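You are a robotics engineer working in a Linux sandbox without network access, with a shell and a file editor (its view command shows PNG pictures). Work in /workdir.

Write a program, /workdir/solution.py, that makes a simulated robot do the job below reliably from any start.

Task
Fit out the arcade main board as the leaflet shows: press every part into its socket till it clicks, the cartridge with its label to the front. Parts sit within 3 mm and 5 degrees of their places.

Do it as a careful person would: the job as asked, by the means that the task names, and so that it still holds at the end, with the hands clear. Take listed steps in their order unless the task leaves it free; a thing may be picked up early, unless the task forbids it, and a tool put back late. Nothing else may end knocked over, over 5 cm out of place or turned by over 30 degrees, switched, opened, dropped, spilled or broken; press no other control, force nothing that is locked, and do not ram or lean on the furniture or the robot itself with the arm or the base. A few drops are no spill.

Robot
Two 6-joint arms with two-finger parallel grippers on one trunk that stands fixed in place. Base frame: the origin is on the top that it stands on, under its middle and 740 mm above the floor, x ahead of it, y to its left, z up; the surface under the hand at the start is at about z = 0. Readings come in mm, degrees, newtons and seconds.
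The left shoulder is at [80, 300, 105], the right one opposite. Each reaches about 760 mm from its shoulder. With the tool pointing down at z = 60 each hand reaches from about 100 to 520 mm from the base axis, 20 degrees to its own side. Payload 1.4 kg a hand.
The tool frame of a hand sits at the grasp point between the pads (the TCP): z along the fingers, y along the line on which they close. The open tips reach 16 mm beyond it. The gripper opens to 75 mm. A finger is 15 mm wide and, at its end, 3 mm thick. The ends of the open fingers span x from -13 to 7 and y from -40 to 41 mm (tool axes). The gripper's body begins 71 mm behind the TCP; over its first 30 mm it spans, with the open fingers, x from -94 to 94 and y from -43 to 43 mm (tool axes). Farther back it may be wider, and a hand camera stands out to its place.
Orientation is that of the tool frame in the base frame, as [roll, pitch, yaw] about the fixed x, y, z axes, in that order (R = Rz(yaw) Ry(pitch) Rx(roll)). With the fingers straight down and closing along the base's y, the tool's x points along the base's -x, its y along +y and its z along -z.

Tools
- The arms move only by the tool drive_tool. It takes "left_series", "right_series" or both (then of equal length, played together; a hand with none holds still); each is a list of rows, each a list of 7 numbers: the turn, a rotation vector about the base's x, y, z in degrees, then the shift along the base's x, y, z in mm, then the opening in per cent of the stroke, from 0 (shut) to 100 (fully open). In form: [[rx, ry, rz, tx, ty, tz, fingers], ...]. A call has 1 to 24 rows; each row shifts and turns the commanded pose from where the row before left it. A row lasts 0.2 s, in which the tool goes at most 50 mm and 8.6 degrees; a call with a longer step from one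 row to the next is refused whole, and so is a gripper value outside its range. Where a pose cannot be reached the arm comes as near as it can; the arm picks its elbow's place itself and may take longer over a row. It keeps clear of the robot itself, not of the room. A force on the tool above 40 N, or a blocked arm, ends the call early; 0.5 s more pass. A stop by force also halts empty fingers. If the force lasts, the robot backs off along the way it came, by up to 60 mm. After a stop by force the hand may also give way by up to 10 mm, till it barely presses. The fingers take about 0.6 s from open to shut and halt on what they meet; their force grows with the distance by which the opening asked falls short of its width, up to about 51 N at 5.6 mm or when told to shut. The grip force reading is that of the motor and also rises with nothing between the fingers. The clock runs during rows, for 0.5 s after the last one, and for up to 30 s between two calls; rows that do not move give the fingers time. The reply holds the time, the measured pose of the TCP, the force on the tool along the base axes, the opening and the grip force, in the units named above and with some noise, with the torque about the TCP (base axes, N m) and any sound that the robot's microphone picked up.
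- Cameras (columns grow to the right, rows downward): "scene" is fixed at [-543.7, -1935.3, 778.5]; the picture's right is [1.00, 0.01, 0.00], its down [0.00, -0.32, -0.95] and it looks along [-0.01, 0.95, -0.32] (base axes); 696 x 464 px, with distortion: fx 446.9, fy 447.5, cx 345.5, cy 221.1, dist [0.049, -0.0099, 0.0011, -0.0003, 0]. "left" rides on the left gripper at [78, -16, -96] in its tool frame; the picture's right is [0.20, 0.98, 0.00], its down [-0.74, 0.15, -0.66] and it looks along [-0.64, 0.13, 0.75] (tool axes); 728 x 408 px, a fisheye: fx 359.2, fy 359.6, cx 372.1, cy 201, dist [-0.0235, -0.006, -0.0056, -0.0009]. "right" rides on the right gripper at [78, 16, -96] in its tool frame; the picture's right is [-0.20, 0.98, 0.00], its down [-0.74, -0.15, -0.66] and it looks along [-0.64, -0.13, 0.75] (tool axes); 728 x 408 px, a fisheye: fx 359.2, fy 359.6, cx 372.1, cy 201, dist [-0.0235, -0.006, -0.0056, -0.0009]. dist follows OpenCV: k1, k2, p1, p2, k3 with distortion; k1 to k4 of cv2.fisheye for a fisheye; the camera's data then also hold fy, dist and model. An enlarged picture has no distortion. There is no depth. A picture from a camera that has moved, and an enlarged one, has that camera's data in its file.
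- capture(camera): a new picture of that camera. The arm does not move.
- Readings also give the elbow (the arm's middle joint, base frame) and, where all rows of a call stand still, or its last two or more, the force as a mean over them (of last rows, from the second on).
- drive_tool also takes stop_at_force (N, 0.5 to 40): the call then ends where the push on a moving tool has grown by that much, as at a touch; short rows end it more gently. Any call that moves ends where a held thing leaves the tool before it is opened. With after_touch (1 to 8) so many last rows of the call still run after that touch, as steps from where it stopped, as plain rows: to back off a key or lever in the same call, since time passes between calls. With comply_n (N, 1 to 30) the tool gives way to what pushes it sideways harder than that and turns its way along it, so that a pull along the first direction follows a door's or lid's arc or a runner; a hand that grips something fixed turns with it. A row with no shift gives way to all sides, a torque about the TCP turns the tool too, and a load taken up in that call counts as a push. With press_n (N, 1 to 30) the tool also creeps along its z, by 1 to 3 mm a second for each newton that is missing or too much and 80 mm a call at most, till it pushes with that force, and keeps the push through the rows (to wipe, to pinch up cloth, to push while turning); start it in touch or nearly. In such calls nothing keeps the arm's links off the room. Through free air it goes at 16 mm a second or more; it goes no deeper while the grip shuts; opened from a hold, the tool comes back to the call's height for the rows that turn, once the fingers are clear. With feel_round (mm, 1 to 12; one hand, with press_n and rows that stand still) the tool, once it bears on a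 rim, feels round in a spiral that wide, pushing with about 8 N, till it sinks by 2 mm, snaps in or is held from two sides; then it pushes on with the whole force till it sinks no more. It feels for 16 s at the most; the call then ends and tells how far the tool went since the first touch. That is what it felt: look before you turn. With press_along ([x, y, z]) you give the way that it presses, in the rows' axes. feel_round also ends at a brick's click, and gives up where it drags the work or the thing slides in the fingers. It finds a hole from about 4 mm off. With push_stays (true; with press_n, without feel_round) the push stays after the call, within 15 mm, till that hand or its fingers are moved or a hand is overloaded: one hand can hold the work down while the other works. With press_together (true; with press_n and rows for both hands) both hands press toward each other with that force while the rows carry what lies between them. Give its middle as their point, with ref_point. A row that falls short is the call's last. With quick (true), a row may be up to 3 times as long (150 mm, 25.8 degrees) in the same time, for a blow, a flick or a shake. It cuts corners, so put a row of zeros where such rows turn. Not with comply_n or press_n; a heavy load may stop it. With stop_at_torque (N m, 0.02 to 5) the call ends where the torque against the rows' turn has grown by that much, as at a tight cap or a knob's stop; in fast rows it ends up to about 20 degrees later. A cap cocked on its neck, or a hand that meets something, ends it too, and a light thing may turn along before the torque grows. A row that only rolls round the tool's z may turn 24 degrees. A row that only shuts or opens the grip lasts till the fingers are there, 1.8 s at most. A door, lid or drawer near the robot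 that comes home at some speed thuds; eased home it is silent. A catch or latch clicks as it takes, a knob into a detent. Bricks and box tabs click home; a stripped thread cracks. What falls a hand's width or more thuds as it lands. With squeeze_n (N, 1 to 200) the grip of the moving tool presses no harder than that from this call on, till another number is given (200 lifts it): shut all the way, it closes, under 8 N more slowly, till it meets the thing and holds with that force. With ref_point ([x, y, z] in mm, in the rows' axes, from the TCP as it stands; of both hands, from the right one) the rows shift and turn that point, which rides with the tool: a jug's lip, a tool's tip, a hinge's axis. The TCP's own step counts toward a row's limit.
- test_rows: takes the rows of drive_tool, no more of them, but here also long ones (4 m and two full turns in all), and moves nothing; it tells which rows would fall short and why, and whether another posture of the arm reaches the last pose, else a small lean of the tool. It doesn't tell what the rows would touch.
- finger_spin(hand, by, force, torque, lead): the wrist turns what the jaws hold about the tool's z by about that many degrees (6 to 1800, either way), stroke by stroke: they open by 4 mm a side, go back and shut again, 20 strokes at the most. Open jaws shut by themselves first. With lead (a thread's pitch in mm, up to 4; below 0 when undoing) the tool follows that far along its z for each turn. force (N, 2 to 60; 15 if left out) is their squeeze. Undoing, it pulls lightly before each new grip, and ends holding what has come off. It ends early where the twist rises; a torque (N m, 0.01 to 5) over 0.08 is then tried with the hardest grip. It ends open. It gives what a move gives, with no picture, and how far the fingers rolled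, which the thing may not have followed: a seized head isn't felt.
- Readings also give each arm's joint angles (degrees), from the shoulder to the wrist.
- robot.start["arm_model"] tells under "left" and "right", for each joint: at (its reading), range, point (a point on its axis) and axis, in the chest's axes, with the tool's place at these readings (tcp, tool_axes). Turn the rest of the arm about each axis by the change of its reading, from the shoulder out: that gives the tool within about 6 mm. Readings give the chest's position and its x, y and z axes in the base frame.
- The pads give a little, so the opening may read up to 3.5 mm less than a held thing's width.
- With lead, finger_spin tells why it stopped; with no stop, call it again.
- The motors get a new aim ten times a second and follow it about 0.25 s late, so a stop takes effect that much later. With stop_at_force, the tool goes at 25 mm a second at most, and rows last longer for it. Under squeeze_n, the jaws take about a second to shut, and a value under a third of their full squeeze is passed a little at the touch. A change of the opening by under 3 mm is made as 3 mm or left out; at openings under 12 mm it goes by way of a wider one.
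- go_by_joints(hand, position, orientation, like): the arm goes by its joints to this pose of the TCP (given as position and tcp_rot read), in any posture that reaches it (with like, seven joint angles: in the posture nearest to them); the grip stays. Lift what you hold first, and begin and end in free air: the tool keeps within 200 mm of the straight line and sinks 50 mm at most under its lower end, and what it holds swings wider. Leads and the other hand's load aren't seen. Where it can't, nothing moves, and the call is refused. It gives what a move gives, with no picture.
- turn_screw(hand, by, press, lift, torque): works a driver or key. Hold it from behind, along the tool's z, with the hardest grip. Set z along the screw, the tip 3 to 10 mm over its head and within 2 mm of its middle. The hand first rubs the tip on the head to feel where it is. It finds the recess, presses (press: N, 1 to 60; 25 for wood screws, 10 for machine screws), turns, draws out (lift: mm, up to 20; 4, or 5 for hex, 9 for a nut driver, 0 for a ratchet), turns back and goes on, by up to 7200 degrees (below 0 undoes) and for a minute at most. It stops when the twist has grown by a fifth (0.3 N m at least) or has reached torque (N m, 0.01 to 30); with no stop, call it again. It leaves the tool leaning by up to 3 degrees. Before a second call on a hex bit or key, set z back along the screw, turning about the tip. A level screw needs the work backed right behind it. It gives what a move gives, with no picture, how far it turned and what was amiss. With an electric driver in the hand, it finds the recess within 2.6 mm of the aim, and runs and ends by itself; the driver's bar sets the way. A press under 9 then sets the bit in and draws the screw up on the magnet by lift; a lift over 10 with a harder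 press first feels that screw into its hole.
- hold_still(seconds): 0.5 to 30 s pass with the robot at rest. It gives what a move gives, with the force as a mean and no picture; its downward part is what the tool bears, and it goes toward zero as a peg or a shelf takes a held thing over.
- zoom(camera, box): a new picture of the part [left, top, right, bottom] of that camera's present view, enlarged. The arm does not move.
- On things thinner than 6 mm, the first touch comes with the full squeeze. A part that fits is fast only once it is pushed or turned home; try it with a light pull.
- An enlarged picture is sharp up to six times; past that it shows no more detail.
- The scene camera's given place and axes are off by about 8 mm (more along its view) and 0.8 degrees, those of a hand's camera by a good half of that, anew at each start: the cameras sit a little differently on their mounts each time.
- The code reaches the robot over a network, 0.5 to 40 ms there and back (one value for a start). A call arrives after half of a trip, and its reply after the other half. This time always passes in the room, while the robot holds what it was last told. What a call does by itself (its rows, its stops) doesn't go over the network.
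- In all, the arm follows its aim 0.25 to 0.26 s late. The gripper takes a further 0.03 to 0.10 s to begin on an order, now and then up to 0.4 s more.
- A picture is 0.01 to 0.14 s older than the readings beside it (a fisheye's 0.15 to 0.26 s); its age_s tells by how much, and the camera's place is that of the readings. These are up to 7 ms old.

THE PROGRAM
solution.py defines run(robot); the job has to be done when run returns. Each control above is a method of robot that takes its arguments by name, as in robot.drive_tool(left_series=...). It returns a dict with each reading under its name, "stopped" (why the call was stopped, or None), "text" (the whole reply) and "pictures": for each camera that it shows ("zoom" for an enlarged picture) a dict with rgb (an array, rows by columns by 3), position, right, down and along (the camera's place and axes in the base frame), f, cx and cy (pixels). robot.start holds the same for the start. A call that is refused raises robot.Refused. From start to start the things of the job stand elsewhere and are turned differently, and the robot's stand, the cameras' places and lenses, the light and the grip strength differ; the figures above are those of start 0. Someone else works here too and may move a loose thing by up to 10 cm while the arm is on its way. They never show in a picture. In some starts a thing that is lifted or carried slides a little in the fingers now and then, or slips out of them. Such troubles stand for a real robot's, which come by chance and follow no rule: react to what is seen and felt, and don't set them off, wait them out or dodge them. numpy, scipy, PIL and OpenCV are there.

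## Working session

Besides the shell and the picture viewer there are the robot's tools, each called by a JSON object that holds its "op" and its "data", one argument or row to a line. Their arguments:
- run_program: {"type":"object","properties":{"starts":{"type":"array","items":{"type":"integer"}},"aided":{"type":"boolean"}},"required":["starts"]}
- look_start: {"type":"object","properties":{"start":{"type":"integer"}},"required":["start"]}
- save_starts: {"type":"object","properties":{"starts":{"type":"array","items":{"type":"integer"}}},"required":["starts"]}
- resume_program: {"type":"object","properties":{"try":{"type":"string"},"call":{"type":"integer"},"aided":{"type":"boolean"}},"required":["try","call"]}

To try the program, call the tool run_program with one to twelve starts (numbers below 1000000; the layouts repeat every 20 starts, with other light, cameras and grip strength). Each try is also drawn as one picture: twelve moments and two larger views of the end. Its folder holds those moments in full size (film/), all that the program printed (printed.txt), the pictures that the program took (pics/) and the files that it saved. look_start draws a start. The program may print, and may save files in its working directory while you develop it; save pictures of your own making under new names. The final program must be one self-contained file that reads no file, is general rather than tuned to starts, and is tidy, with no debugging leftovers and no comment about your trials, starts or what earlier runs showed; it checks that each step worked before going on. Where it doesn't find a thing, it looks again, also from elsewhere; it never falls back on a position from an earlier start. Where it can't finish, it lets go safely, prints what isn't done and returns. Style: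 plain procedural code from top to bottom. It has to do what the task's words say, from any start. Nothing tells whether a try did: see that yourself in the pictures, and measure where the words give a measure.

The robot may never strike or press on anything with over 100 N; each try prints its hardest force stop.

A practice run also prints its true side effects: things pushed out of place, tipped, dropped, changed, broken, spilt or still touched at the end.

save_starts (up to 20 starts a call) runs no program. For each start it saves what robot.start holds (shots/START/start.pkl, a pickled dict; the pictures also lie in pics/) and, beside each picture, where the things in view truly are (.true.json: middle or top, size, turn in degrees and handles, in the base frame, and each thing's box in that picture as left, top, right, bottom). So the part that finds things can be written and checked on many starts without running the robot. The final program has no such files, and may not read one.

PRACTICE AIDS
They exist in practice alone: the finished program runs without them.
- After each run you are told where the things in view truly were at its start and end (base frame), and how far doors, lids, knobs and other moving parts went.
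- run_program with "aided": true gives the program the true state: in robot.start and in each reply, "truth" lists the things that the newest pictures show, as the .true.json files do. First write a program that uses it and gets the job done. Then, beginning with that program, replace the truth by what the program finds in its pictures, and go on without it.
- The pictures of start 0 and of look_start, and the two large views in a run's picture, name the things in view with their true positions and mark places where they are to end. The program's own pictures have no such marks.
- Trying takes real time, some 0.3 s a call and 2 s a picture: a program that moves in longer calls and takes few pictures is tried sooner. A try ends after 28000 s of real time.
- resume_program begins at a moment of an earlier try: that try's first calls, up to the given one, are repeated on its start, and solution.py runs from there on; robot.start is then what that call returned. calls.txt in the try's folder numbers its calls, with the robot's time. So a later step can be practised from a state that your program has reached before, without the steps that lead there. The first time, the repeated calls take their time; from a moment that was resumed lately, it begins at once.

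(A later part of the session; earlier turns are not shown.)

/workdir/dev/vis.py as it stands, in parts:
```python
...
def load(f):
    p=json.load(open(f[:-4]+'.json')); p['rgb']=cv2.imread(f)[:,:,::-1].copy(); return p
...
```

```bash
cd /workdir/dev; cat > dbg.sh <<'EOF'
#!/bin/sh
# dbg.sh RUN FROM TO : compact debug between two patterns
awk -v a="$2" -v b="$3" '$0~a{on=1} on&&$0~b&&n>0{exit} on{print;n++}' /workdir/runs/$1/debug.txt | grep -v "way \|fits\|hover\|  down\|push 1\|push 2\|lifted\|heard" | sed -e 's/^ *//' -e 's/  */ /g' -e 's/\[ /[/g' | awk '/^\[[0-9]+\] /{n=$1;next} {print n,substr($0,1,110);n=""}'
EOF
chmod +x dbg.sh; ./dbg.sh 029_start57 "^USB" "^KEYS" | head -70
```

```text
 USB 0 ('USB', 'right', 2, 0) call 439
[54] standing 0.34 [0. -0.1 0.1 -7.7 -1.2 -0. ] z 12.9
 FAILED USB
[57] tray 0.87 [298.3 -296.7] -92
[60] found plug [279.6 -331.3 11.8] heading 149 tilt 64 
 found plug [312.6 -336.2 12. ] heading 15 tilt 89 
 found relay [223. -232.1 21.3] heading -34 tilt 89 
 found relay [328.6 -284.9 36.7] heading 157 tilt 179 
 found relay [323.3 -254. 17.6] heading 149 tilt 90 
 found knob [222.2 -317.1 5. ] heading 1 tilt 0 
 found red fuse [264.5 -264.2 10.3] heading 165 tilt 89 
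[69] found dongle [453.9 -82.9 8.5] heading -14 tilt 85 
[72] found dongle [455.2 -146.9 9.9] heading -6 tilt 91 
 USB 137 ('USB', 'left', 3, 10) FIRST call 495
 meeting 20
[73] standing 0.40 [0.1 0. 0.2 -0.8 1.2 -0. ] z 9.8
 DRIVE ["right joints allow a turn about the tool's z of: [10.0, -220.0]", 'stops so far: 1, the hardest at 40 
 FAILED USB
[76] found dongle [424. -149.7 4.2] heading 7 tilt 89 
[79] found dongle [422.6 -169.1 0. ] heading -82 tilt 0 
 USB 8 ('USB', 'right', 2, -10) call 514
[80] standing 0.37 [0. 0. -0. -1. -6.3 -0. ] z -0.0
[81] standing 0.34 [-0. 0. -0. -0.4 -2.8 -0. ] z -0.0
[82] standing 0.36 [-0. 0. -0. -0.1 -1.6 -0.1] z -0.1
 miss [1.6 0.2 -0.7]
 bad width 0.0
 FAILED USB
[85] found dongle [423.6 -149.4 8.5] heading 10 tilt 97 
[88] found dongle [423.5 -148.9 8.2] heading 8 tilt 90 
 USB 1000 None call 538
 LAY ANEW right [173. -133. 8.]
[89] standing 0.66 [-0.7 -0.3 -0.5 0.8 -0.5 -0.3] z 7.8
[90] standing 0.56 [-0.2 -1.1 -0.5 -0.4 -0.7 -0.1] z 7.7
[91] standing 0.53 [-0.3 -1. -0.1 -0.7 1.1 -0.2] z 7.6
 miss [0.7 0.6 1.9]
[92] standing 0.59 [0.2 -1. 0.3 -0.7 1.1 0. ] z 7.6
 miss [0.9 1.1 -1.7]
[93] standing 0.60 [0.1 -0.9 0.2 -0.1 0.5 0. ] z 7.7
 miss [0.7 0.2 -1.1]
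[94] held 0.44 [-0. -0.2 0.1 -0.6 0.6 -0. ] 0.48 [-0. -1.7 0.1 -0. 0.9 -0.6] 33.8
[97] found dongle [171. -133.3 7.8] heading 127 tilt 96 
[100] found dongle [171.2 -133.5 6.9] heading 127 tilt 94 
 USB 121 ('USB', 'left', 0, -20) FIRST call 575
 meeting 21
[101] standing 0.55 [-0.7 -0.6 0.2 0.7 0.6 -0. ] z 6.9
[102] standing 0.76 [-0.3 -0.6 0.3 -1.8 -1.2 0.1] z 7.0
[103] standing 0.79 [-0.1 -0.4 0.3 -0.6 0.3 0.1] z 7.1
 miss [-0.6 0.6 1. ]
[104] held 0.63 [-0. -0.2 -0. 0.1 0.8 -0.1] 0.67 [-0. -1.6 -0. 0.2 0.8 -0.8] 15.8
[105] held 0.63 [0. -0.3 -0. 0. 0.1 -0.1] 0.65 [0. -2.1 -0. 0. 0.1 -0.7] 15.8
[106] offered 0.45 [-2.4 -0.7 0.8 -10.1 11.7 10.6]
[107] offered 0.51 [-1.1 0.1 0.9 -0.5 0.7 0.9]
[108] offered 0.49 [-0.1 -0.1 0. -2.1 0. 1.4]
[109] offered 0.50 [0. 0. 0.1 0. -0.1 -0.1]
 miss [2.5 0.8 2.1]
[110] offered 0.49 [0.1 -0. 0.3 0.5 -0.4 -0.4]
 miss [1.4 1.1 0.4]
[111] held 0.46 [0. 0.1 0. -0.2 0.4 -0. ] 0.54 [-0.1 1.9 0. 1. 1.3 -0.8] 7.2
[113] held 0.24 [-0. 0. 0. -0.2 -0.4 -0. ] 0.40 [0. 4.6 0.1 2. 1. -1.6] SLIP 7.2
[115] held 0.35 [0.1 -0.1 -0.1 0.1 -0.1 0. ] 0.43 [0. -4.6 -0. -1.5 0.6 8.5] 7.2
[117] push 6 [-0.2 -1.3 9.2] of 9.0 [0.5, 1.0, 5.5]
[119] rest [0.1 -1. 10.1] attempt 0 
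[120] held 0.36 [0.1 -0. -0. -0.2 -0. 0. ] 0.38 [0. -3. -0. -1.2 0. 0.2] 7.2
[122] push 6 [-1.6 -0.4 7.9] of 9.0 [-0.5, 1.7, 4.3]
[124] rest [-1.2 -1.9 9.4] attempt 1 
[125] held 0.37 [0. -0.1 -0. 0.3 -0.1 0. ] 0.38 [0. -3.5 -0. -1.4 -0. -0.6] 7.2
[129] push 6 [-1.4 -4.8 -0.6] of 9.0 [2.6, -3.7, 2.8]
[131] rest [-1.5 -6.5 -0.1] attempt 2 
[132] held 0.37 [0.1 -0.2 -0. 0.3 -0.1 0.1] 0.39 [-0. -4. 0. -1.5 0. 0.4] 7.2
[135] push 6 [4.5 2.4 7.2] of 9.0 [-1.8, 2.0, 1.9]
```

```bash
cd /workdir/dev; ./dbg.sh 029_start57 "^KEYS" "^STICK" | head -48; grep -o "leaflet middle[^;]*" ../runs/*/printed.txt 2>/dev/null | head -2; python3 - <<'EOF'
import json,glob
for f in sorted(glob.glob('/workdir/shots/*/pics/000_*.true.json'))+sorted(glob.glob('/workdir/runs/02[4-9]*/pics/*.true.json'))[:400]:
    for t in json.load(open(f))['things']:
        if 'leaflet' in t['name']: print(f,t);raise SystemExit
EOF
```

```text
 KEYS 140 ('KEYS', 'left', 0, -30) FIRST call 686
 meeting 22
[139] standing 0.49 [0.5 -0.3 -0.6 1.3 2.9 0.2] z 11.1
[140] standing 0.45 [0.6 0. -0.8 -0.3 0.1 0.1] z 11.3
[141] standing 0.47 [0. 0. -0.7 0.7 0.3 0. ] z 11.3
 miss [0.5 -0.2 0.6]
[142] held 0.40 [-0. 0. 0. -0.3 0.2 -0. ] 0.45 [-0. -8.1 0.1 -0.3 0.2 -2.3] 23.0
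[143] held 0.39 [-0. 0. 0. 0. 0.5 -0. ] 0.45 [-0. -8. 0. -0.1 0.5 -2.1] 23.0
[144] offered 0.40 [1.7 3. -3.1 -8.8 6.6 3.3]
[145] offered 0.31 [-0.3 0.6 0.2 0.4 0.6 1.2]
 FAILED KEYS
[148] found plug [292.1 -311.6 11. ] heading 148 tilt 77 
[151] found plug [312.5 -336.6 12.2] heading 15 tilt 90 
 KEYS 175 ('KEYS', 'left', 0, -30) FIRST call 731
 meeting 21
[152] standing 0.46 [-0. 0. -1. 1. 2.8 -0. ] z 10.9
[153] standing 0.41 [0.2 0.1 -1.1 0.4 -0.2 -0. ] z 10.9
[154] standing 0.47 [0. -0.1 -0.9 0.8 0.6 0. ] z 10.9
 miss [-1.8 -0.4 1. ]
[155] held 0.39 [0. 0. 0. -0.2 0.3 -0. ] 0.45 [0. 11.3 0. 0.7 0.7 2. ] 23.0
[156] held 0.36 [0. -0. 0. 0.1 0.4 0. ] 0.45 [0. 11.4 0. 0.7 0.4 2.4] SLIP 23.0
[157] offered 0.31 [-2.6 1.7 -0. -12.4 11.2 9.5]
 FAILED KEYS
[160] found plug [292.3 -311.4 11. ] heading 146 tilt 79 
 KEYS 216 ('KEYS', 'left', 0, -30) FIRST call 767
 meeting 14
[161] standing 0.48 [0.4 -0.3 -0.5 1.8 3. 0.2] z 11.2
[162] standing 0.47 [0.8 -0.3 -0.6 -1. 0.3 0.2] z 11.4
[163] standing 0.47 [-0. -0.1 -0.7 1.4 0.3 0. ] z 11.4
 miss [0.1 -0.6 0.7]
[164] held 0.40 [0. -0. 0. -0.1 0.1 0. ] 0.47 [-0. -7.8 0. -0.3 0.1 -1.8] 23.2
[165] held 0.39 [-0. -0. 0. 0.1 0.3 -0. ] 0.45 [-0. -7.5 0. -0.2 0.3 -1.8] 23.0
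[166] offered 0.45 [0.8 0. 2.8 5.8 -5.6 5.9]
[167] offered 0.41 [-0.9 -0.2 0.2 1. 0. -3. ]
[168] offered 0.34 [-0.3 -0.1 0.1 -0.1 0. -1.2]
[169] offered 0.30 [-0.2 -0. -0. -0.2 0.2 0.3]
 FAILED KEYS
[172] found plug [292.3 -312.3 9.6] heading 147 tilt 69 
 board grip 8 right
[175] slide 1.00 [-1.7 -0.1 0. ] [-11. 5.4 0. ] 0.02 [-0.5 -0.2 -0.2 65.4 -43.9 -0.8] 45.6
[176] SLIDE [302. -39.] [230. 0.] [236. -2.] -85
 KEYS 171 ('KEYS', 'left', 0, -10) FIRST call 829
 meeting 17
[177] standing 0.44 [-0.5 0.1 -0.5 0.3 0.9 -0.1] z 9.5
 FAILED KEYS
[180] found plug [279.4 -331.3 18.5] heading 146 tilt 105 
 KEYS 147 ('KEYS', 'left', 0, -20) FIRST call 839
 meeting 17
```

```bash
cd /workdir/src; wc -l p*.py dev_tail.py; cat build.sh; cat p0_head.py p1_geom.py
```

```text
   124 p0_head.py
   306 p1_geom.py
   271 p2_board.py
    43 p3_tray.py
   431 p4_parts.py
   241 p5_look.py
   309 p6_plan.py
   308 p7_work.py
   100 p9_run.py
    35 dev_tail.py
  2168 total
#!/bin/sh
cd /workdir/src; cat p[0-9]_*.py "$@" dev_tail.py > ../solution.py; python3 -m py_compile ../solution.py
"""Fit out the arcade main board: every part pressed into its socket, in the leaflet's order.

Lengths are in mm, angles in degrees, forces in N.  A pose is a 4 x 4 matrix in the base frame.
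The yellow vias of the board tell where a hand's camera truly is; from them the program learns
the errors of both arms, and it aims each part by a picture that shows part and board together.
"""
import itertools

import cv2
import numpy as np
from scipy.optimize import least_squares
from scipy.spatial import ConvexHull, cKDTree
from scipy.spatial.transform import Rotation

# ---------------------------------------------------------------------------------------------
# The robot

SIDE = {"left": 1, "right": -1}
OTHER = {"left": "right", "right": "left"}
JOINT_LOW = np.array([-140.0, -85.0, -86.0, -176.0, -86.0, -117.0])
JOINT_HIGH = np.array([140.0, 115.0, 83.0, -3.0, 86.0, 117.0])
# Degrees by which each joint gives way to one N m.
JOINT_GIVE = np.array([0.72, 0.74, 0.82, 6.5, 6.4, 5.7])
# Degrees of command that each joint's friction swallows, and a shake that dies away through them.
STICTION = np.array([0.25, 0.7, -0.7, 0.35, 0.35, 0.35])
SHAKE = (2.3, -2.0, 1.7, -1.4, 1.2, -1.0, 0.8, -0.6)
CLEAR_HEIGHT = 90.0
# This near the hand, its shadow makes a white or dark part look like the tray.
SHADOW = 75.0
STROKE = 75.0
LEANS = (0, -10, 10, -20, 20, -30, 30)
# How far back a hand waits before the two meet.
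STAND_OFF = 80.0
TIP = 16.0
# Sections of a finger: height along the tool's z, least x, thickness.
FINGER = np.array([(16, -5.5, 2.5), (0, -22, 7), (-16, -40, 11), (-38, -71, 17), (-55, -95, 29)])
# Errors of an arm: joint zeros (6), sag of joints 2 to 5 per N m (4), lean and shift of its
# foot (2 + 3), turn and shift of its camera (3 + 3).
ERROR_MEAN = np.r_[np.zeros(6), 0.02, 0.1, 0.8, 0.7, np.zeros(11)]
ERROR_SPREAD = np.r_[[2.0] * 6, 0.05, 0.08, 0.3, 0.3, 0.8, 0.8, [1.0] * 3, [0.3] * 3, [3.0] * 3]

# ---------------------------------------------------------------------------------------------
# The board: origin in the middle of its blue face, x to the right, y to the back

PCB_TOP = 16.0
VIAS = np.array([
    (-107.75, 51.54), (-102.90, -24.80), (-92.05, 43.49), (-84.48, 36.69), (-82.03, -0.63),
    (-81.73, -54.67), (-72.44, -43.36), (-57.50, -69.86), (-57.19, 48.65), (-57.17, 52.07),
    (-54.16, -5.63), (-53.52, 23.65), (-53.47, -42.82), (-42.73, -33.21), (-42.32, 12.62),
    (-36.30, 38.20), (-20.73, 64.06), (-17.31, -43.21), (-14.88, -37.37), (-8.84, 30.86),
    (-5.31, -73.65), (-1.86, -55.06), (-0.44, -34.79), (7.70, -41.78), (8.38, 25.58),
    (10.72, 49.11), (12.38, 44.48), (17.26, 39.56), (21.22, -10.64), (22.82, -23.66),
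    (29.55, -21.66), (38.97, -4.93), (40.26, 44.34), (51.54, 22.90), (53.23, -40.48),
    (55.54, 45.34), (57.94, 61.29), (58.07, -49.07), (58.68, 13.61), (61.67, 58.86),
    (62.53, -35.01), (62.94, 52.45), (62.96, -3.43), (69.66, -23.35), (75.93, -62.61),
    (75.95, -65.25), (80.48, -7.37), (83.52, -11.64), (84.24, -23.94), (100.47, -45.62),
    (100.74, -39.60), (101.05, -59.78), (106.07, -8.02), (107.65, 37.88), (108.30, 72.44),
    (116.21, 13.34), (119.15, -11.22)])
BOARD_HALF = np.array([128.0, 88.0])
TRAY_HALF = np.array([85.0, 98.0])
TRAY_FLOOR = 5.0
# The nests in the trays, by the socket whose part each holds; axes as the board's.
NESTS = {
    "left": {"CPU": (42, -45), "SOUND": (-42, -50), "RAM 2": (-36, 10), "RAM 1": (-36, 66), "GAME": (45, 45)},
    "right": {"USB": (48, -12), "KEYS": (-48, 50), "STICK": (0, 50), "K1": (-48, -60), "K2": (0, -60),
              "K3": (48, -60), "VOL": (48, 50), "5 A": (-48, -12), "10 A": (0, -12)},
}

# The sockets in the leaflet's order: the part that each takes, its x and y, and the heights of
# its floor and its mouth.
SOCKETS = {
    "CPU": ("heat sink", -10, -3, -0.2, 4.8),
    "SOUND": ("sound card", -88, -8, -0.2, 5.8),
    "RAM 2": ("memory card", -78, 30, -0.2, 5.8),
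    "RAM 1": ("memory card", -78, 62, -0.2, 5.8),
    "GAME": ("cartridge", 24, 58, -0.2, 11.8),
    "USB": ("dongle", 96, -26, -0.2, 8.8),
    "KEYS": ("plug", 96, 56, -0.2, 6.8),
    "STICK": ("plug", 96, 14, -0.2, 6.8),
    "K1": ("relay", -98, -54, -0.2, 6.8),
    "K2": ("relay", -62, -54, -0.2, 6.8),
    "K3": ("relay", -26, -54, -0.2, 6.8),
    "VOL": ("knob", 90, -60, 6.0, 16.0),
    "5 A": ("orange fuse", 46, -56, -0.2, 6.8),
    "10 A": ("red fuse", 12, -56, -0.2, 6.8),
}

# ---------------------------------------------------------------------------------------------
# The parts: origin in the middle of the foot, x along the long side, the front towards -y.
#   half: half length and width of the body, which reaches from low to top
#   edge: its rounding; taper: by how much it is narrower below
#   foot: half length and width below the body
#   tips: height of the fingertips that press it home; waist: of the pads that hand it over
#   free: how far it sinks into its socket under a light push, at the least; push: the most it gets
#   hue: range of its colour; mark: dark spots that only the front has
#   sure: the likeness that a clear picture of it reaches

KINDS = {
    "heat sink": dict(half=(20, 20), low=0, top=24, edge=0, foot=(20, 20), tips=9, waist=6,
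                      free=3, push=27, hue="striped", sure=0.45),
    "sound card": dict(half=(21, 0.8), low=0, top=36, edge=0, foot=(21, 0.8), tips=16, waist=7,
                       free=3, push=22, hue=(-20, 11), sure=0.46),
    "memory card": dict(half=(34, 0.8), low=0, top=31, edge=0, foot=(34, 0.8), tips=14, waist=7,
                        free=3, push=22, hue=(100, 170), sure=0.46),
    "cartridge": dict(half=(28, 6), low=12, top=62, edge=1.5, foot=(26, 4), tips=38, waist=24,
                      free=3, push=32, hue=(36, 65), sure=0.5,
                      mark=[(x, z) for x in (-19, -16, 16, 19) for z in (33, 39, 45)]),
    "dongle": dict(half=(8.5, 4), low=10, top=35, edge=1.5, foot=(6, 2.3), tips=18, waist=12,
                   free=0.5, push=22, hue="white", sure=0.4),
    "plug": dict(half=(12, 7), low=7, top=23, edge=0.6, foot=(10, 3.5), tips=10, waist=7.5,
                 free=0.5, push=22, hue=(100, 170), sure=0.55),
    "relay": dict(half=(11, 9), low=7, top=29, edge=1.0, foot=(8, 6), tips=13, waist=9,
                  free=0.5, push=22, hue=(205, 245), sure=0.55),
    "knob": dict(half=(10, 10), low=0, top=18, edge=1.0, foot=(10, 10), tips=5, waist=4,
                 free=3, push=22, hue="dark", sure=0.34),
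    "orange fuse": dict(half=(10, 3), low=8.3, top=21, edge=0.3, foot=(7.5, 1.6), tips=10, waist=8.5,
                        free=0.5, push=22, hue=(11, 36), sure=0.5, taper=0.6),
    "red fuse": dict(half=(10, 3), low=8.3, top=21, edge=0.3, foot=(7.5, 1.6), tips=10, waist=8.5,
                     free=0.5, push=22, hue=(-20, 11), sure=0.5, taper=0.6),
}
TRAY_KINDS = {"left": list(KINDS)[:4], "right": list(KINDS)[4:]}

# What the program knows at present; run() fills it.
state = {}


# ---------------------------------------------------------------------------------------------
# Poses

def turn(axis, angle):
    """The pose turned by an angle about axis 0, 1 or 2."""
    c, s = np.cos(np.radians(angle)), np.sin(np.radians(angle))
    i, j = (axis + 1) % 3, (axis + 2) % 3
    pose = np.eye(4)
    pose[i, i], pose[i, j], pose[j, i], pose[j, j] = c, -s, s, c
    return pose


def shift(x, y, z):
    pose = np.eye(4)
    pose[:3, 3] = x, y, z
    return pose


def nudge(step):
    """The pose of a rotation vector and a shift, given as six numbers."""
    pose = shift(*step[3:6])
    pose[:3, :3] = cv2.Rodrigues(np.radians(np.asarray(step[:3], float)))[0]
    return pose


def inverse(pose):
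    back = np.eye(4)
    back[:3, :3] = pose[:3, :3].T
    back[:3, 3] = -pose[:3, :3].T @ pose[:3, 3]
    return back


def place(pose, points):
    return np.asarray(points, float) @ pose[:3, :3].T + pose[:3, 3]


def difference(target, pose):
    """Rotation vector and shift, in the common axes, that lead from a pose to a target."""
    spin = Rotation.from_matrix(target[:3, :3] @ pose[:3, :3].T).as_rotvec(degrees=True)
    return np.r_[spin, target[:3, 3] - pose[:3, 3]]


def moved(pose, step):
    """The pose after a step as difference() gives it."""
    result = pose.copy()
    result[:3, :3] = nudge(step)[:3, :3] @ pose[:3, :3]
    result[:3, 3] += step[3:]
    return result


def heading(pose):
    return np.degrees(np.arctan2(pose[1, 0], pose[0, 0]))


def wrap(angle):
    return (angle + 180.0) % 360.0 - 180.0


def level(x, y, z, yaw):
    return shift(x, y, z) @ turn(2, yaw)


DOWN = turn(1, 180.0)
UP = np.array([0, 0, 1.0])


# ---------------------------------------------------------------------------------------------
# The arms: ideal chain, and the errors between what the motors read and what is true

def chain(hand, q):
    """The tool's pose at these joint angles, and the frames of the joints."""
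    frames = [shift(60, 300 * SIDE[hand], 0) @ turn(2, q[0])]
    for link, axis, angle in (((20, 0, 105), 1, q[1]), ((0, 0, 264), 1, q[2]),
                              ((245, 0, 60), 1, q[3]), ((0, 0, -73.9), 0, q[4]),
                              ((0, 0, 0), 2, q[5])):
        joint = turn(axis, angle)
        joint[:3, 3] = link
        frames.append(frames[-1] @ joint)
    return frames[-1] @ shift(-44, 0, -166.4) @ DOWN, frames


def joints(hand, pose):
    """Joint angles for a tool pose, and about how many degrees they keep from their ends."""
    wrist = pose[:3, 3] - 44 * pose[:3, 0] - 166.4 * pose[:3, 2] - (60, 300 * SIDE[hand], 105)
    swing = np.arctan2(wrist[1], wrist[0])
    axes = turn(2, -np.degrees(swing))[:3, :3] @ pose[:3, :3]
    pitch = np.arctan2(axes[2, 2], axes[0, 2])
    out = np.hypot(wrist[0], wrist[1]) - 20 - 73.9 * np.cos(pitch)
    up = wrist[2] - 73.9 * np.sin(pitch)
    span = np.hypot(out, up)
    upper = np.arctan2(up, out) + np.arccos(np.clip((6071 + span ** 2) / (528 * span), -1, 1))
    fore = np.arctan2(up - 264 * np.sin(upper), out - 264 * np.cos(upper)) - np.arctan2(60, 245)
    ahead = np.array([np.sin(pitch), 0, -np.cos(pitch)])
    roll = np.arctan2(ahead @ axes[:, 1], ahead @ axes[:, 0])
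    q = np.degrees([swing, np.pi / 2 - upper, upper - fore - np.pi / 2, fore - pitch - np.pi / 2,
                    np.arcsin(np.clip(axes[1, 2], -1, 1)), roll])
    return q, min((q - JOINT_LOW).min(), (JOINT_HIGH - q).min(), (510 - span) / 2)


def posture(hand, reading):
    """Joint angles, ideal pose and the torques of the arm's weight at joints 2 to 5."""
    q = joints(hand, reading)[0]
    ideal, frames = chain(hand, q)
    at = [frame[:3, 3] for frame in frames]
    masses = [(1, 1.0, (at[1] + at[2]) / 2), (2, 1.0, (at[2] + at[3]) / 2), (2, 0.5, at[3]),
              (4, 0.5, at[4]), (4, 0.7, at[4] + 85 * ideal[:3, 2])]
    load = np.zeros(4)
    for j, axis in ((1, 1), (2, 1), (3, 1), (4, 0)):
        lever = sum(mass * (point - at[j]) for link, mass, point in masses if link >= j)
        load[j - 1] = 0.00981 * (lever[0] * frames[j][1, axis] - lever[1] * frames[j][0, axis])
    return q, ideal, load


def arm_error(hand, stance, errors):
    """The motion that takes a pose as read to the true one, in a posture."""
    q, ideal, load = stance
    bent = q + errors[:6]
    bent[1:5] += errors[6:10] * load
    foot = shift(60, 300 * SIDE[hand], 0)
    lean = foot @ nudge(np.r_[errors[10:12], 0, errors[12:15]]) @ inverse(foot)
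    return lean @ chain(hand, bent)[0] @ inverse(ideal)


def reading(hand):
    reply = state["reply"]
    pose = shift(*reply[hand + "_position"])
    pose[:3, :3] = Rotation.from_euler("xyz", reply[hand + "_tcp_rot"], degrees=True).as_matrix()
    return pose


def truly(hand, read):
    return arm_error(hand, posture(hand, read), state["errors"][hand]) @ read


def tool(hand):
    """Where the tool truly is."""
    return truly(hand, reading(hand))


def reading_for(hand, pose):
    """What the motors must read for the tool to be truly at this pose."""
    read = pose
    for _ in range(3):
        read = inverse(arm_error(hand, posture(hand, read), state["errors"][hand])) @ pose
    return read


def reach(hand, pose):
    """Degrees to spare at a true pose; below zero it is out of reach."""
    q, spare = joints(hand, pose)
    if spare < -12 or spare > 25:
        return spare
    return joints(hand, reading_for(hand, pose))[1]


def bent(hand, pose, change):
    """The pose after a small change of the joint angles."""
    q = joints(hand, pose)[0]
    return moved(pose, difference(chain(hand, q + change)[0], chain(hand, q)[0]))


def strained(hand, read, point, force, twist=0.0):
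    """The command that makes the soft joints, at this reading, exert a force through a point."""
    frames = chain(hand, joints(hand, read)[0])[1]
    axes = np.array([frame[:3, axis] for frame, axis in zip(frames, (2, 1, 1, 1, 0, 2))])
    moments = np.cross(point - np.array([frame[:3, 3] for frame in frames]), force) / 1000
    torques = (axes * (moments + (0, 0, twist))).sum(1)
    return bent(hand, read, torques * JOINT_GIVE)


def eased(hand, pose, spare=4.0):
    """The pose, leaned about the TCP no more than it takes to bring it within reach."""
    out = np.degrees(np.arctan2(pose[1, 3] - 300 * SIDE[hand], pose[0, 3] - 60))
    axis, leaned = -turn(2, out)[:3, 1], pose
    for lean in range(0, 46, 3):
        leaned = moved(pose, np.r_[lean * axis, 0, 0, 0])
        q = joints(hand, leaned)[0]
        if q[3] < JOINT_HIGH[3] - spare and q[2] > JOINT_LOW[2] + 28:
            break
    return leaned


# ---------------------------------------------------------------------------------------------
# Moving

def drive(hand, commands, length=30.0, **options):
    """Leads the commanded pose through a list of poses; tells whether it got to the end."""
    opening = float(np.clip(100 * state["opening"][hand] / STROKE, 0, 100))
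    pose, steps = state["command"][hand], []
    for command in commands:
        step = difference(command, pose)
        for left in range(int(max(np.linalg.norm(step[3:]) / length, np.linalg.norm(step[:3]) / 7.5)) + 1, 0, -1):
            # The robot rounds its rows; doing so here keeps both on the same pose.
            step = difference(command, pose) / left
            steps.append(np.r_[step[:3].round(2), step[3:].round(1)])
            pose = moved(pose, steps[-1])
    for first in range(0, len(steps), 24):
        rows = [[*map(float, step), opening] for step in steps[first:first + 24]]
        reply = state["robot"].drive_tool(**{hand + "_series": rows}, **options)
        state["reply"] = reply
        state["clicked"] |= any(line.startswith("heard") and ("snap" in line or "click" in line)
                                for line in reply["text"].splitlines())
        for line in reply["text"].splitlines():  #D
            if line.startswith("heard"): say("      ", line)  #D
        if reply["stopped"] or "out of reach" in reply["text"]:
            state["command"][hand] = bent(hand, reading(hand), state["slack"][hand])
            say("   DRIVE", [l for l in reply["text"].splitlines() if not l.startswith(("left_", "right_", "clock", "chest"))])  #D
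            return False
    state["command"][hand] = pose
    return True


def command_for(hand, pose):
    """The command that brings the tool to rest at a true pose."""
    return bent(hand, reading_for(hand, pose), state["slack"][hand])


def sweep(hand, start, end):
    """Poses between two others, evenly spaced in the joints and never sagging."""
    first, last = joints(hand, start)[0], joints(hand, end)[0]
    count = int(max(np.abs(last - first).max() / 6, np.linalg.norm((end - start)[:3, 3]) / 25)) + 1
    poses = []
    for share in np.arange(1, count) / count:
        pose = chain(hand, first + (last - first) * share)[0]
        pose[2, 3] = max(pose[2, 3], start[2, 3] + (end - start)[2, 3] * share)
        poses.append(eased(hand, pose, 1.0))
    return poses


def settle(hand, pose, by_way_of=()):
    """Brings the tool to rest at a true pose near by, or at the end of a list of commands.

    A last small shake frees the joints from their friction, so that they stop in one place.
    """
    end = command_for(hand, pose)
    if not drive(hand, [*by_way_of, end, *(bent(hand, end, size * STICTION) for size in SHAKE), end]):
        return False
    slack = joints(hand, end)[0] - joints(hand, reading(hand))[0]
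    if np.abs(slack).max() > 3:
        say("   DRIVE astray", slack.round(1))  #D
        state["command"][hand], state["slack"][hand] = reading(hand), np.zeros(6)
        return False
    state["slack"][hand] = 0.35 * state["slack"][hand] + 0.65 * slack
    return True


def jiggle(hand, end, length, twist=0.0, stay=2):
    """Leads the command straight to another with a quiver that keeps joints and parts from sticking."""
    start = state["command"][hand]
    step, quiver = difference(end, start), STICTION + (0, 0, 0, 0, 0, twist)
    count = int(np.linalg.norm(step[3:]) / length) + 1
    return drive(hand, [bent(hand, moved(start, step * min((i + 1) / count, 1)), (-1) ** i * quiver)
                        for i in range(count + stay)] + [end])


def glide(hand, pose, length=15.0):
    """Moves the tool along a straight line to a true pose."""
    return drive(hand, [command_for(hand, pose)], length)


def set_opening(hand, width):
    state["opening"][hand] = width
    return drive(hand, [state["command"][hand]] * 3)


def grip_width(hand):
    return state["reply"][hand + "_grip_width"]


def facing(hand, x, y, z, roll=0.0, lean=0.0, side=0.0):
    """Tool pose whose heading is counted from the line out of the arm's foot."""
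    out = np.degrees(np.arctan2(y - 300 * SIDE[hand], x - 60))
    return shift(x, y, z) @ turn(2, out) @ turn(1, -lean) @ turn(0, side) @ turn(2, roll) @ DOWN


def overhead(hand, pose):
    """The reachable pose over another at which fingers and load clear everything."""
    points = [(x, y, TIP) for x in (-6, 6) for y in (-40, 40)] + [(-95, 0, -55)]
    if state["held"][hand]:
        points += list(place(state["held"][hand]["in hand"], part_corners(state["held"][hand]["kind"])))
    above = eased(hand, pose)
    for _ in range(3):
        rise = above[2, 3] - pose[2, 3] + max(CLEAR_HEIGHT - place(above, points)[:, 2].min(), 0)
        above = eased(hand, shift(0, 0, rise) @ pose)
    return above


def fly(hand, pose, opening=None):
    """Goes up, across and down to a true pose; the fingers take a new opening at the top."""
    here = tool(hand)
    if opening is not None and opening > state["opening"][hand] and here[2, 3] < CLEAR_HEIGHT:
        if not drive(hand, [command_for(hand, overhead(hand, here))]):
            return False
    if opening is not None:
        state["opening"][hand] = opening
    start, end = overhead(hand, here), overhead(hand, pose)
    way = [start, *sweep(hand, start, end), end] if np.abs(difference(pose, here)).max() > 12 else []
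    if end[2, 3] > pose[2, 3] + 30 and way:
        way.append(eased(hand, shift(0, 0, 25) @ pose))
    return settle(hand, pose, [command_for(hand, each) for each in way])


def park(hand):
    return fly(hand, facing(hand, 230, 400 * SIDE[hand], 170))
```

```bash
cd /workdir/src; cat p2_board.py p3_tray.py
```

```text
# ---------------------------------------------------------------------------------------------
# Pictures

def given_mount(hand, picture):
    """The camera's pose in the tool's frame, as the robot tells it."""
    u, _, v = np.linalg.svd(np.array([picture["right"], picture["down"], picture["along"]]).T)
    mount = shift(78, -16 * SIDE[hand], -96)
    mount[:3, :3] = reading(hand)[:3, :3].T @ u @ v
    return mount


def with_pose(hand, picture):
    """Adds to a picture the camera's pose as read and as it truly is."""
    picture = dict(picture, hand=hand, read=reading(hand) @ state["mount"][hand],
                   stance=posture(hand, reading(hand)), tool=tool(hand), width=grip_width(hand))
    picture["camera"] = camera_pose(picture, state["errors"][hand])
    return picture


def camera_pose(picture, errors):
    return arm_error(picture["hand"], picture["stance"], errors) @ picture["read"] @ nudge(errors[15:])


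def lens_mount(hand):
    """The camera's true pose in the tool's frame."""
    return state["mount"][hand] @ nudge(state["errors"][hand][15:])


def through_fisheye(lens, rays):
    angle = np.arctan2(np.hypot(rays[..., 0], rays[..., 1]), rays[..., 2])
    bent = angle * (1 + sum(k * angle ** (2 * i + 2) for i, k in enumerate(lens["dist"])))
    scale = bent / np.maximum(np.hypot(rays[..., 0], rays[..., 1]), 1e-9)
    return rays[..., :2] * scale[..., None] * (lens["f"], lens["fy"]) + (lens["cx"], lens["cy"])


def pixels(picture, points):
    """Where points, given in the camera's frame, show in a picture."""
    if picture.get("model") == "fisheye":
        return through_fisheye(picture, points)
    depth = np.maximum(points[..., 2:], 1e-3)
    return points[..., :2] / depth * picture["f"] + (picture["cx"], picture["cy"])


def on_plane(picture, spots, height, camera=None):
    """The points at a height that show at these spots of an enlarged picture."""
    camera = picture["camera"] if camera is None else camera
    rays = np.c_[(spots - (picture["cx"], picture["cy"])) / picture["f"], np.ones(len(spots))]
    rays = rays @ camera[:3, :3].T
    return camera[:3, 3] + rays * ((height - camera[2, 3]) / np.minimum(rays[:, 2], -1e-3))[:, None]


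def sample(image, spots):
    return cv2.remap(image, spots[..., 0].astype(np.float32), spots[..., 1].astype(np.float32),
                     cv2.INTER_LINEAR, borderMode=cv2.BORDER_REPLICATE)


def wide_picture(hand):
    return with_pose(hand, state["robot"].capture(camera=hand)["pictures"][hand])


def zoom(hand, right, down, half):
    """An enlarged picture round a direction; all three are tangents of angles off the axis."""
    lens = state["robot"].start["pictures"][hand]
    height, width = lens["rgb"].shape[:2]
    down = max(down, -0.52)
    ends = through_fisheye(lens, np.array([[right - half, down, 1], [right + half, down, 1]]))
    row = float(np.clip(ends[:, 1].mean(), 10, height - 11))
    left = float(np.clip(ends[0, 0], 0, width - 61))
    box = [left, row - 10, float(np.clip(ends[1, 0], left + 60, width - 1)), row + 10]
    reply = state["robot"].zoom(camera=hand, box=[int(round(value)) for value in box])
    return with_pose(hand, reply["pictures"]["zoom"])


def zoom_on(hand, points, least=0.17, most=0.8):
    """An enlarged picture that shows these points."""
    seen = place(inverse(tool(hand) @ lens_mount(hand)), points)
    tangents = np.clip(seen[:, :2] / np.maximum(seen[:, 2:], 10), -1.3, 1.3)
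    low, high = tangents.min(0), tangents.max(0)
    half = max((high - low).max() / 2, -0.52 - low[1])
    return zoom(hand, *(low + high) / 2, np.clip(half, least, most))


# ---------------------------------------------------------------------------------------------
# Finding the board by its vias

def find_vias(picture):
    """Middles of the small yellow dots on blue, in pixels."""
    rgb = picture["rgb"].astype(np.float32)
    size = len(rgb)
    middle = on_plane(picture, np.array([[size / 2, size / 2]]), PCB_TOP)[0]
    radius = np.clip(0.75 * picture["f"] / place(inverse(picture["camera"]), middle)[2], 1.2, 12)
    light = cv2.GaussianBlur(rgb.mean(2), (0, 0), 8) + 15
    yellow = cv2.GaussianBlur(0.7 * rgb[..., 0] + 0.3 * rgb[..., 1] - rgb[..., 2], (0, 0), 0.5 * radius)
    half = int(2.2 * radius) + 2
    ground = cv2.morphologyEx(yellow, cv2.MORPH_OPEN,
                              cv2.getStructuringElement(cv2.MORPH_ELLIPSE, (2 * half + 1,) * 2))
    dots = (yellow - ground) / light
    peaks = (dots == cv2.dilate(dots, np.ones((half + 1 | 1,) * 2))) & (dots > 0.3)
    peaks &= (ground < -0.2 * light) & (yellow > 0.15 * ground)
    half += 1
    rows, columns = np.mgrid[-half:half + 1, -half:half + 1]
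    found = []
    for v, u in zip(*np.nonzero(peaks)):
        if min(u, v) < half or max(u, v) >= size - half:
            continue
        patch = dots[v - half:v + half + 1, u - half:u + half + 1] / dots[v, u]
        labels = cv2.connectedComponents((patch > 0.4).astype(np.uint8))[1]
        dot = labels == labels[half, half]
        if dot[1:-1, 1:-1].sum() == dot.sum():
            weight = np.clip(patch - 0.4, 0, 0.3) * dot
            found.append((u + (weight * columns).sum() / weight.sum(),
                          v + (weight * rows).sum() / weight.sum()))
    return np.array(found).reshape(-1, 2)


def guess_board_poses(points):
    """Level poses of the board that bring many vias near these points, the best first."""
    seen, known = points[:, 0] + 1j * points[:, 1], VIAS[:, 0] + 1j * VIAS[:, 1]
    a, b = np.nonzero(~np.eye(len(known), dtype=bool))
    pairs = [(i, j) for i, j in itertools.combinations(range(len(seen)), 2)
             if 20 < abs(seen[i] - seen[j]) < 70]
    tree, guesses = cKDTree(VIAS), []
    for i, j in pairs[::len(pairs) // 25 + 1]:
        factor = (known[b] - known[a]) / (seen[j] - seen[i])
        fits = np.abs(np.abs(factor) - 1) < 0.14
        mapped = known[a][fits, None] + factor[fits, None] * (seen - seen[i])
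        miss, nearest = tree.query(np.dstack([mapped.real, mapped.imag]))
        allowed = 0.8 + 0.04 * np.abs(seen - (seen[i] + seen[j]) / 2)
        score = np.clip(1 - (miss / allowed) ** 2, 0, 1).sum(1)
        for k in np.argsort(-score)[:1]:
            guesses.append((score[k], miss[k] < allowed, nearest[k], -np.angle(factor[fits][k], deg=True)))
    for _, hit, nearest, yaw in sorted(guesses, key=lambda guess: -guess[0])[:4]:
        pose = turn(2, yaw)
        pose[:2, 3] = (points[hit] - place(pose, np.c_[VIAS[nearest[hit]], np.zeros(hit.sum())]))[:, :2].mean(0)
        yield shift(0, 0, PCB_TOP) @ pose, hit, nearest


def fit_board(picture, spots, pose, hit, nearest, trust):
    """Fits the board's pose to matched vias and takes in further ones; gives pose and count."""
    view, tree, first = inverse(picture["camera"]), cKDTree(VIAS), pose
    for allowed in (3.0, 1.5, 0.8, 0.4, 0.4):
        if hit.sum() < 3:
            return pose, 0
        vias = np.c_[VIAS[nearest[hit]], np.zeros(hit.sum())]

        def misfit(step):
            trial = pose @ nudge(step)
            off = pixels(picture, place(view @ trial, vias)) - spots[hit]
            doubt = np.r_[57.3 * trial[2, :2], 0.2 * (trial[2, 3] - PCB_TOP), wrap(heading(trial) - heading(first))]
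            return np.r_[off.ravel(), trust * doubt * (1 if len(vias) > 6 else 3)]

        pose = pose @ nudge(least_squares(misfit, np.zeros(6), loss="soft_l1", f_scale=allowed / 2).x)
        miss, nearest = tree.query(on_plane(picture, spots, 0, inverse(pose) @ picture["camera"])[:, :2])
        hit = miss < allowed
    return pose, len(set(nearest[hit]))


def see_board(picture):
    """The board's pose as this picture shows it, or None; counts the vias in picture["vias"]."""
    spots = find_vias(picture)
    picture["vias"] = 0
    if len(spots) < 3:
        return None
    points = on_plane(picture, spots, PCB_TOP)
    trust = 0.5 if state["calibrated"][picture["hand"]] else 0.02
    if state["board"] is not None:
        miss, nearest = cKDTree(VIAS).query(place(inverse(state["board"]), points)[:, :2])
        pose, count = fit_board(picture, spots, state["board"], miss < 3.5, nearest, trust)
        if count >= max(3, 0.4 * len(spots)) or count >= 9:
            picture["vias"] = count
            return pose
    for guess in guess_board_poses(points):
        pose, count = fit_board(picture, spots, *guess, trust)
        if count >= max(7, 0.3 * len(spots)):
            picture["vias"] = count
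            return pose
    return None


def levelled(pose, height):
    return level(pose[0, 3], pose[1, 3], height, heading(pose))


def blue_patch(picture):
    """Middle of the largest blue patch on the bench, or None."""
    grid = np.stack(np.meshgrid(np.arange(60, 560, 3.0), np.arange(-400, 400, 3.0), [PCB_TOP]), -1)[:, :, 0]
    spots = pixels(picture, place(inverse(picture["camera"]), grid))
    height, width = picture["rgb"].shape[:2]
    rgb = sample(picture["rgb"], spots).astype(float)
    blue = (rgb[..., 2] > 1.5 * rgb[..., 0] + 10) & (rgb[..., 2] > 1.15 * rgb[..., 1])
    blue &= (spots > 0).all(2) & (spots < (width, height)).all(2)
    blue = cv2.morphologyEx(blue.astype(np.uint8), cv2.MORPH_CLOSE, np.ones((5, 5)))
    count, labels, stats, _ = cv2.connectedComponentsWithStats(blue)
    if count < 2 or stats[1:, 4].max() < 900:
        return None
    return grid[labels == 1 + stats[1:, 4].argmax()].mean(0)


# ---------------------------------------------------------------------------------------------
# Learning the errors of the arms

def note_view(picture, board):
    """Keeps a sight of the board for fit_arms(); a new spell begins where the board has moved."""
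    if state["board"] is not None and np.linalg.norm((board - state["board"])[:2, 3]) > 18:
        state["spell"] += 1
    state["board"] = levelled(board, PCB_TOP)
    state["views"].append(dict(hand=picture["hand"], stance=picture["stance"], read=picture["read"],
                               board=inverse(picture["camera"]) @ board, spell=state["spell"]))


def fit_arms():
    """Finds the errors that make the board lie level and still in all views."""
    views, hands, size = state["views"], list(SIDE), len(ERROR_MEAN)
    remembered = {}

    def boards(hand, errors):
        key = hand, errors.tobytes()
        if key not in remembered:
            remembered[key] = {i: camera_pose(view, errors) @ view["board"]
                               for i, view in enumerate(views) if view["hand"] == hand}
        return remembered[key]

    def misfit(both):
        errors = dict(zip(hands, both.reshape(2, size)))
        seen = {**boards("left", errors["left"]), **boards("right", errors["right"])}
        terms = [(errors[hand] - ERROR_MEAN) / ERROR_SPREAD for hand in hands]
        for i, view in enumerate(views):
            terms.append(np.r_[seen[i][2, :2] * 57.3 / 0.07, (seen[i][2, 3] - PCB_TOP) / 0.3])
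            if i and views[i - 1]["spell"] == view["spell"]:
                drift = np.r_[(seen[i] - seen[i - 1])[:2, 3] / 0.5,
                              wrap(heading(seen[i]) - heading(seen[i - 1])) / 0.15]
                terms.append(drift / (1 + (drift @ drift) / state["doubt"] ** 2) ** 0.4)
        for hand, tips in state["tips"].items():
            sight = place(inverse(state["mount"][hand] @ nudge(errors[hand][15:])), fingertips(hand))
            terms.append((sight[:, :2] / sight[:, 2:] - tips).ravel() / 0.002)
        return np.concatenate(terms)

    both = np.r_[state["errors"]["left"], state["errors"]["right"]]
    for state["doubt"] in (40.0, 6.0):
        both = least_squares(misfit, both, x_scale=np.tile(ERROR_SPREAD, 2), max_nfev=6).x
    state["errors"] = dict(zip(hands, both.reshape(2, size)))
    state["board"] = levelled(camera_pose(views[-1], state["errors"][views[-1]["hand"]]) @ views[-1]["board"], PCB_TOP)
    return misfit(both)


def fingertips(hand):
    """The corners of the open fingers that stand out farthest in the hand's pictures."""
    return [(5.0, y - 1.2 * SIDE[hand], 15.6) for y in (-38.7, 38.7)]


def find_fingertips(hand, pictures):
    """Directions of the open fingertips, which alone stay dark while the background changes."""
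    picture = pictures[0]
    brightest = cv2.GaussianBlur(np.max([each["rgb"].max(2) for each in pictures], 0).astype(np.float32), (0, 0), 1)
    tips = []
    for u, v in pixels(picture, place(inverse(lens_mount(hand)), fingertips(hand))).astype(int):
        half = int(0.11 * picture["f"])
        patch = brightest[v - half:v + half, u - half:u + half]
        dark, bright = np.percentile(patch[-half // 2:], 5), np.percentile(patch[:half], 40)
        _, labels, stats, _ = cv2.connectedComponentsWithStats((patch < 0.6 * dark + 0.4 * bright).astype(np.uint8))
        touching = [k for k in set(labels[-1]) if k]
        if not touching or bright < dark + 25:
            return None
        rows, columns = np.nonzero(labels == max(touching, key=lambda k: stats[k, 4]))
        end = rows < rows.min() + 0.005 * picture["f"]
        if rows.min() == 0:
            return None
        tips.append((u - half + columns[end].mean(), v - half + rows.min() - 0.5))
    return (np.array(tips) - (picture["cx"], picture["cy"])) / picture["f"]


# ---------------------------------------------------------------------------------------------
# Finding the trays

def from_above(picture, height, xs, ys):
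    """The picture laid out on a level grid, and where it shows that grid at all."""
    grid = np.stack(np.meshgrid(xs, ys, [height], indexing="ij"), -1)[:, :, 0]
    seen = place(inverse(picture["camera"]), grid)
    spots = pixels(picture, seen)
    rows, columns = picture["rgb"].shape[:2]
    shown = (spots > 2).all(2) & (spots < (columns - 3, rows - 3)).all(2) & (seen[..., 2] > 20)
    return grid, sample(picture["rgb"], spots).astype(np.float32), shown


def see_tray(hand, pictures):
    """The level pose of the grey rectangle on a hand's side, or None."""
    xs, ys = np.arange(30.0, 630, 1.5), np.arange(-300.0, 300, 1.5) + 290 * SIDE[hand]
    slopes = []
    for picture in pictures:
        grid, rgb, shown = from_above(picture, 8.0, xs, ys)
        if state["board"] is not None:
            shown &= (np.abs(place(inverse(state["board"]), grid)[..., :2]) > (131, 91)).any(2)
        light = np.log(cv2.GaussianBlur(rgb.mean(2), (0, 0), 0.7) + 10)
        shown = cv2.erode(shown.astype(np.uint8), np.ones((5, 5)))
        slopes.append(np.dstack(np.gradient(light)) * shown[..., None])
    best, middle = (0.0, None), (len(xs) - 1) / 2
    long, short = (np.round((TRAY_HALF[::-1] - 1.5) / 1.5)).astype(int)
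    for yaw in np.arange(-90.0, 90, 1.5):
        warp = cv2.getRotationMatrix2D((middle, middle), -yaw, 1)
        turned = np.array([cv2.warpAffine(slope @ turn(2, yaw)[:2, :2].astype(np.float32), warp, slope.shape[:2])
                           for slope in slopes])
        edges = np.tanh((np.abs(turned) - 1.5 * np.abs(turned[..., ::-1])).clip(0).max(0) / 0.05)
        ends = cv2.blur(cv2.GaussianBlur(edges[..., 0], (0, 0), 1.5), (2 * short, 1))
        sides = cv2.blur(cv2.GaussianBlur(edges[..., 1], (0, 0), 1.5), (1, 2 * long))
        score = sum(np.sqrt(np.roll(lines, sign * half, axis).clip(0)) for sign in (1, -1)
                    for lines, half, axis in ((ends, long, 0), (sides, short, 1))) / 4
        at = np.unravel_index(score.argmax(), score.shape)
        if score[at] > best[0]:
            offset = turn(2, yaw)[:2, :2] @ (np.array(at) - middle) * 1.5
            best = score[at], level(xs.mean() + offset[0], ys.mean() + offset[1], 0, yaw - 90)
    say("tray", best[0].round(2), best[1][:2, 3].round(1), round(heading(best[1])))  #D
    return best[1] if best[0] > 0.76 else None
```

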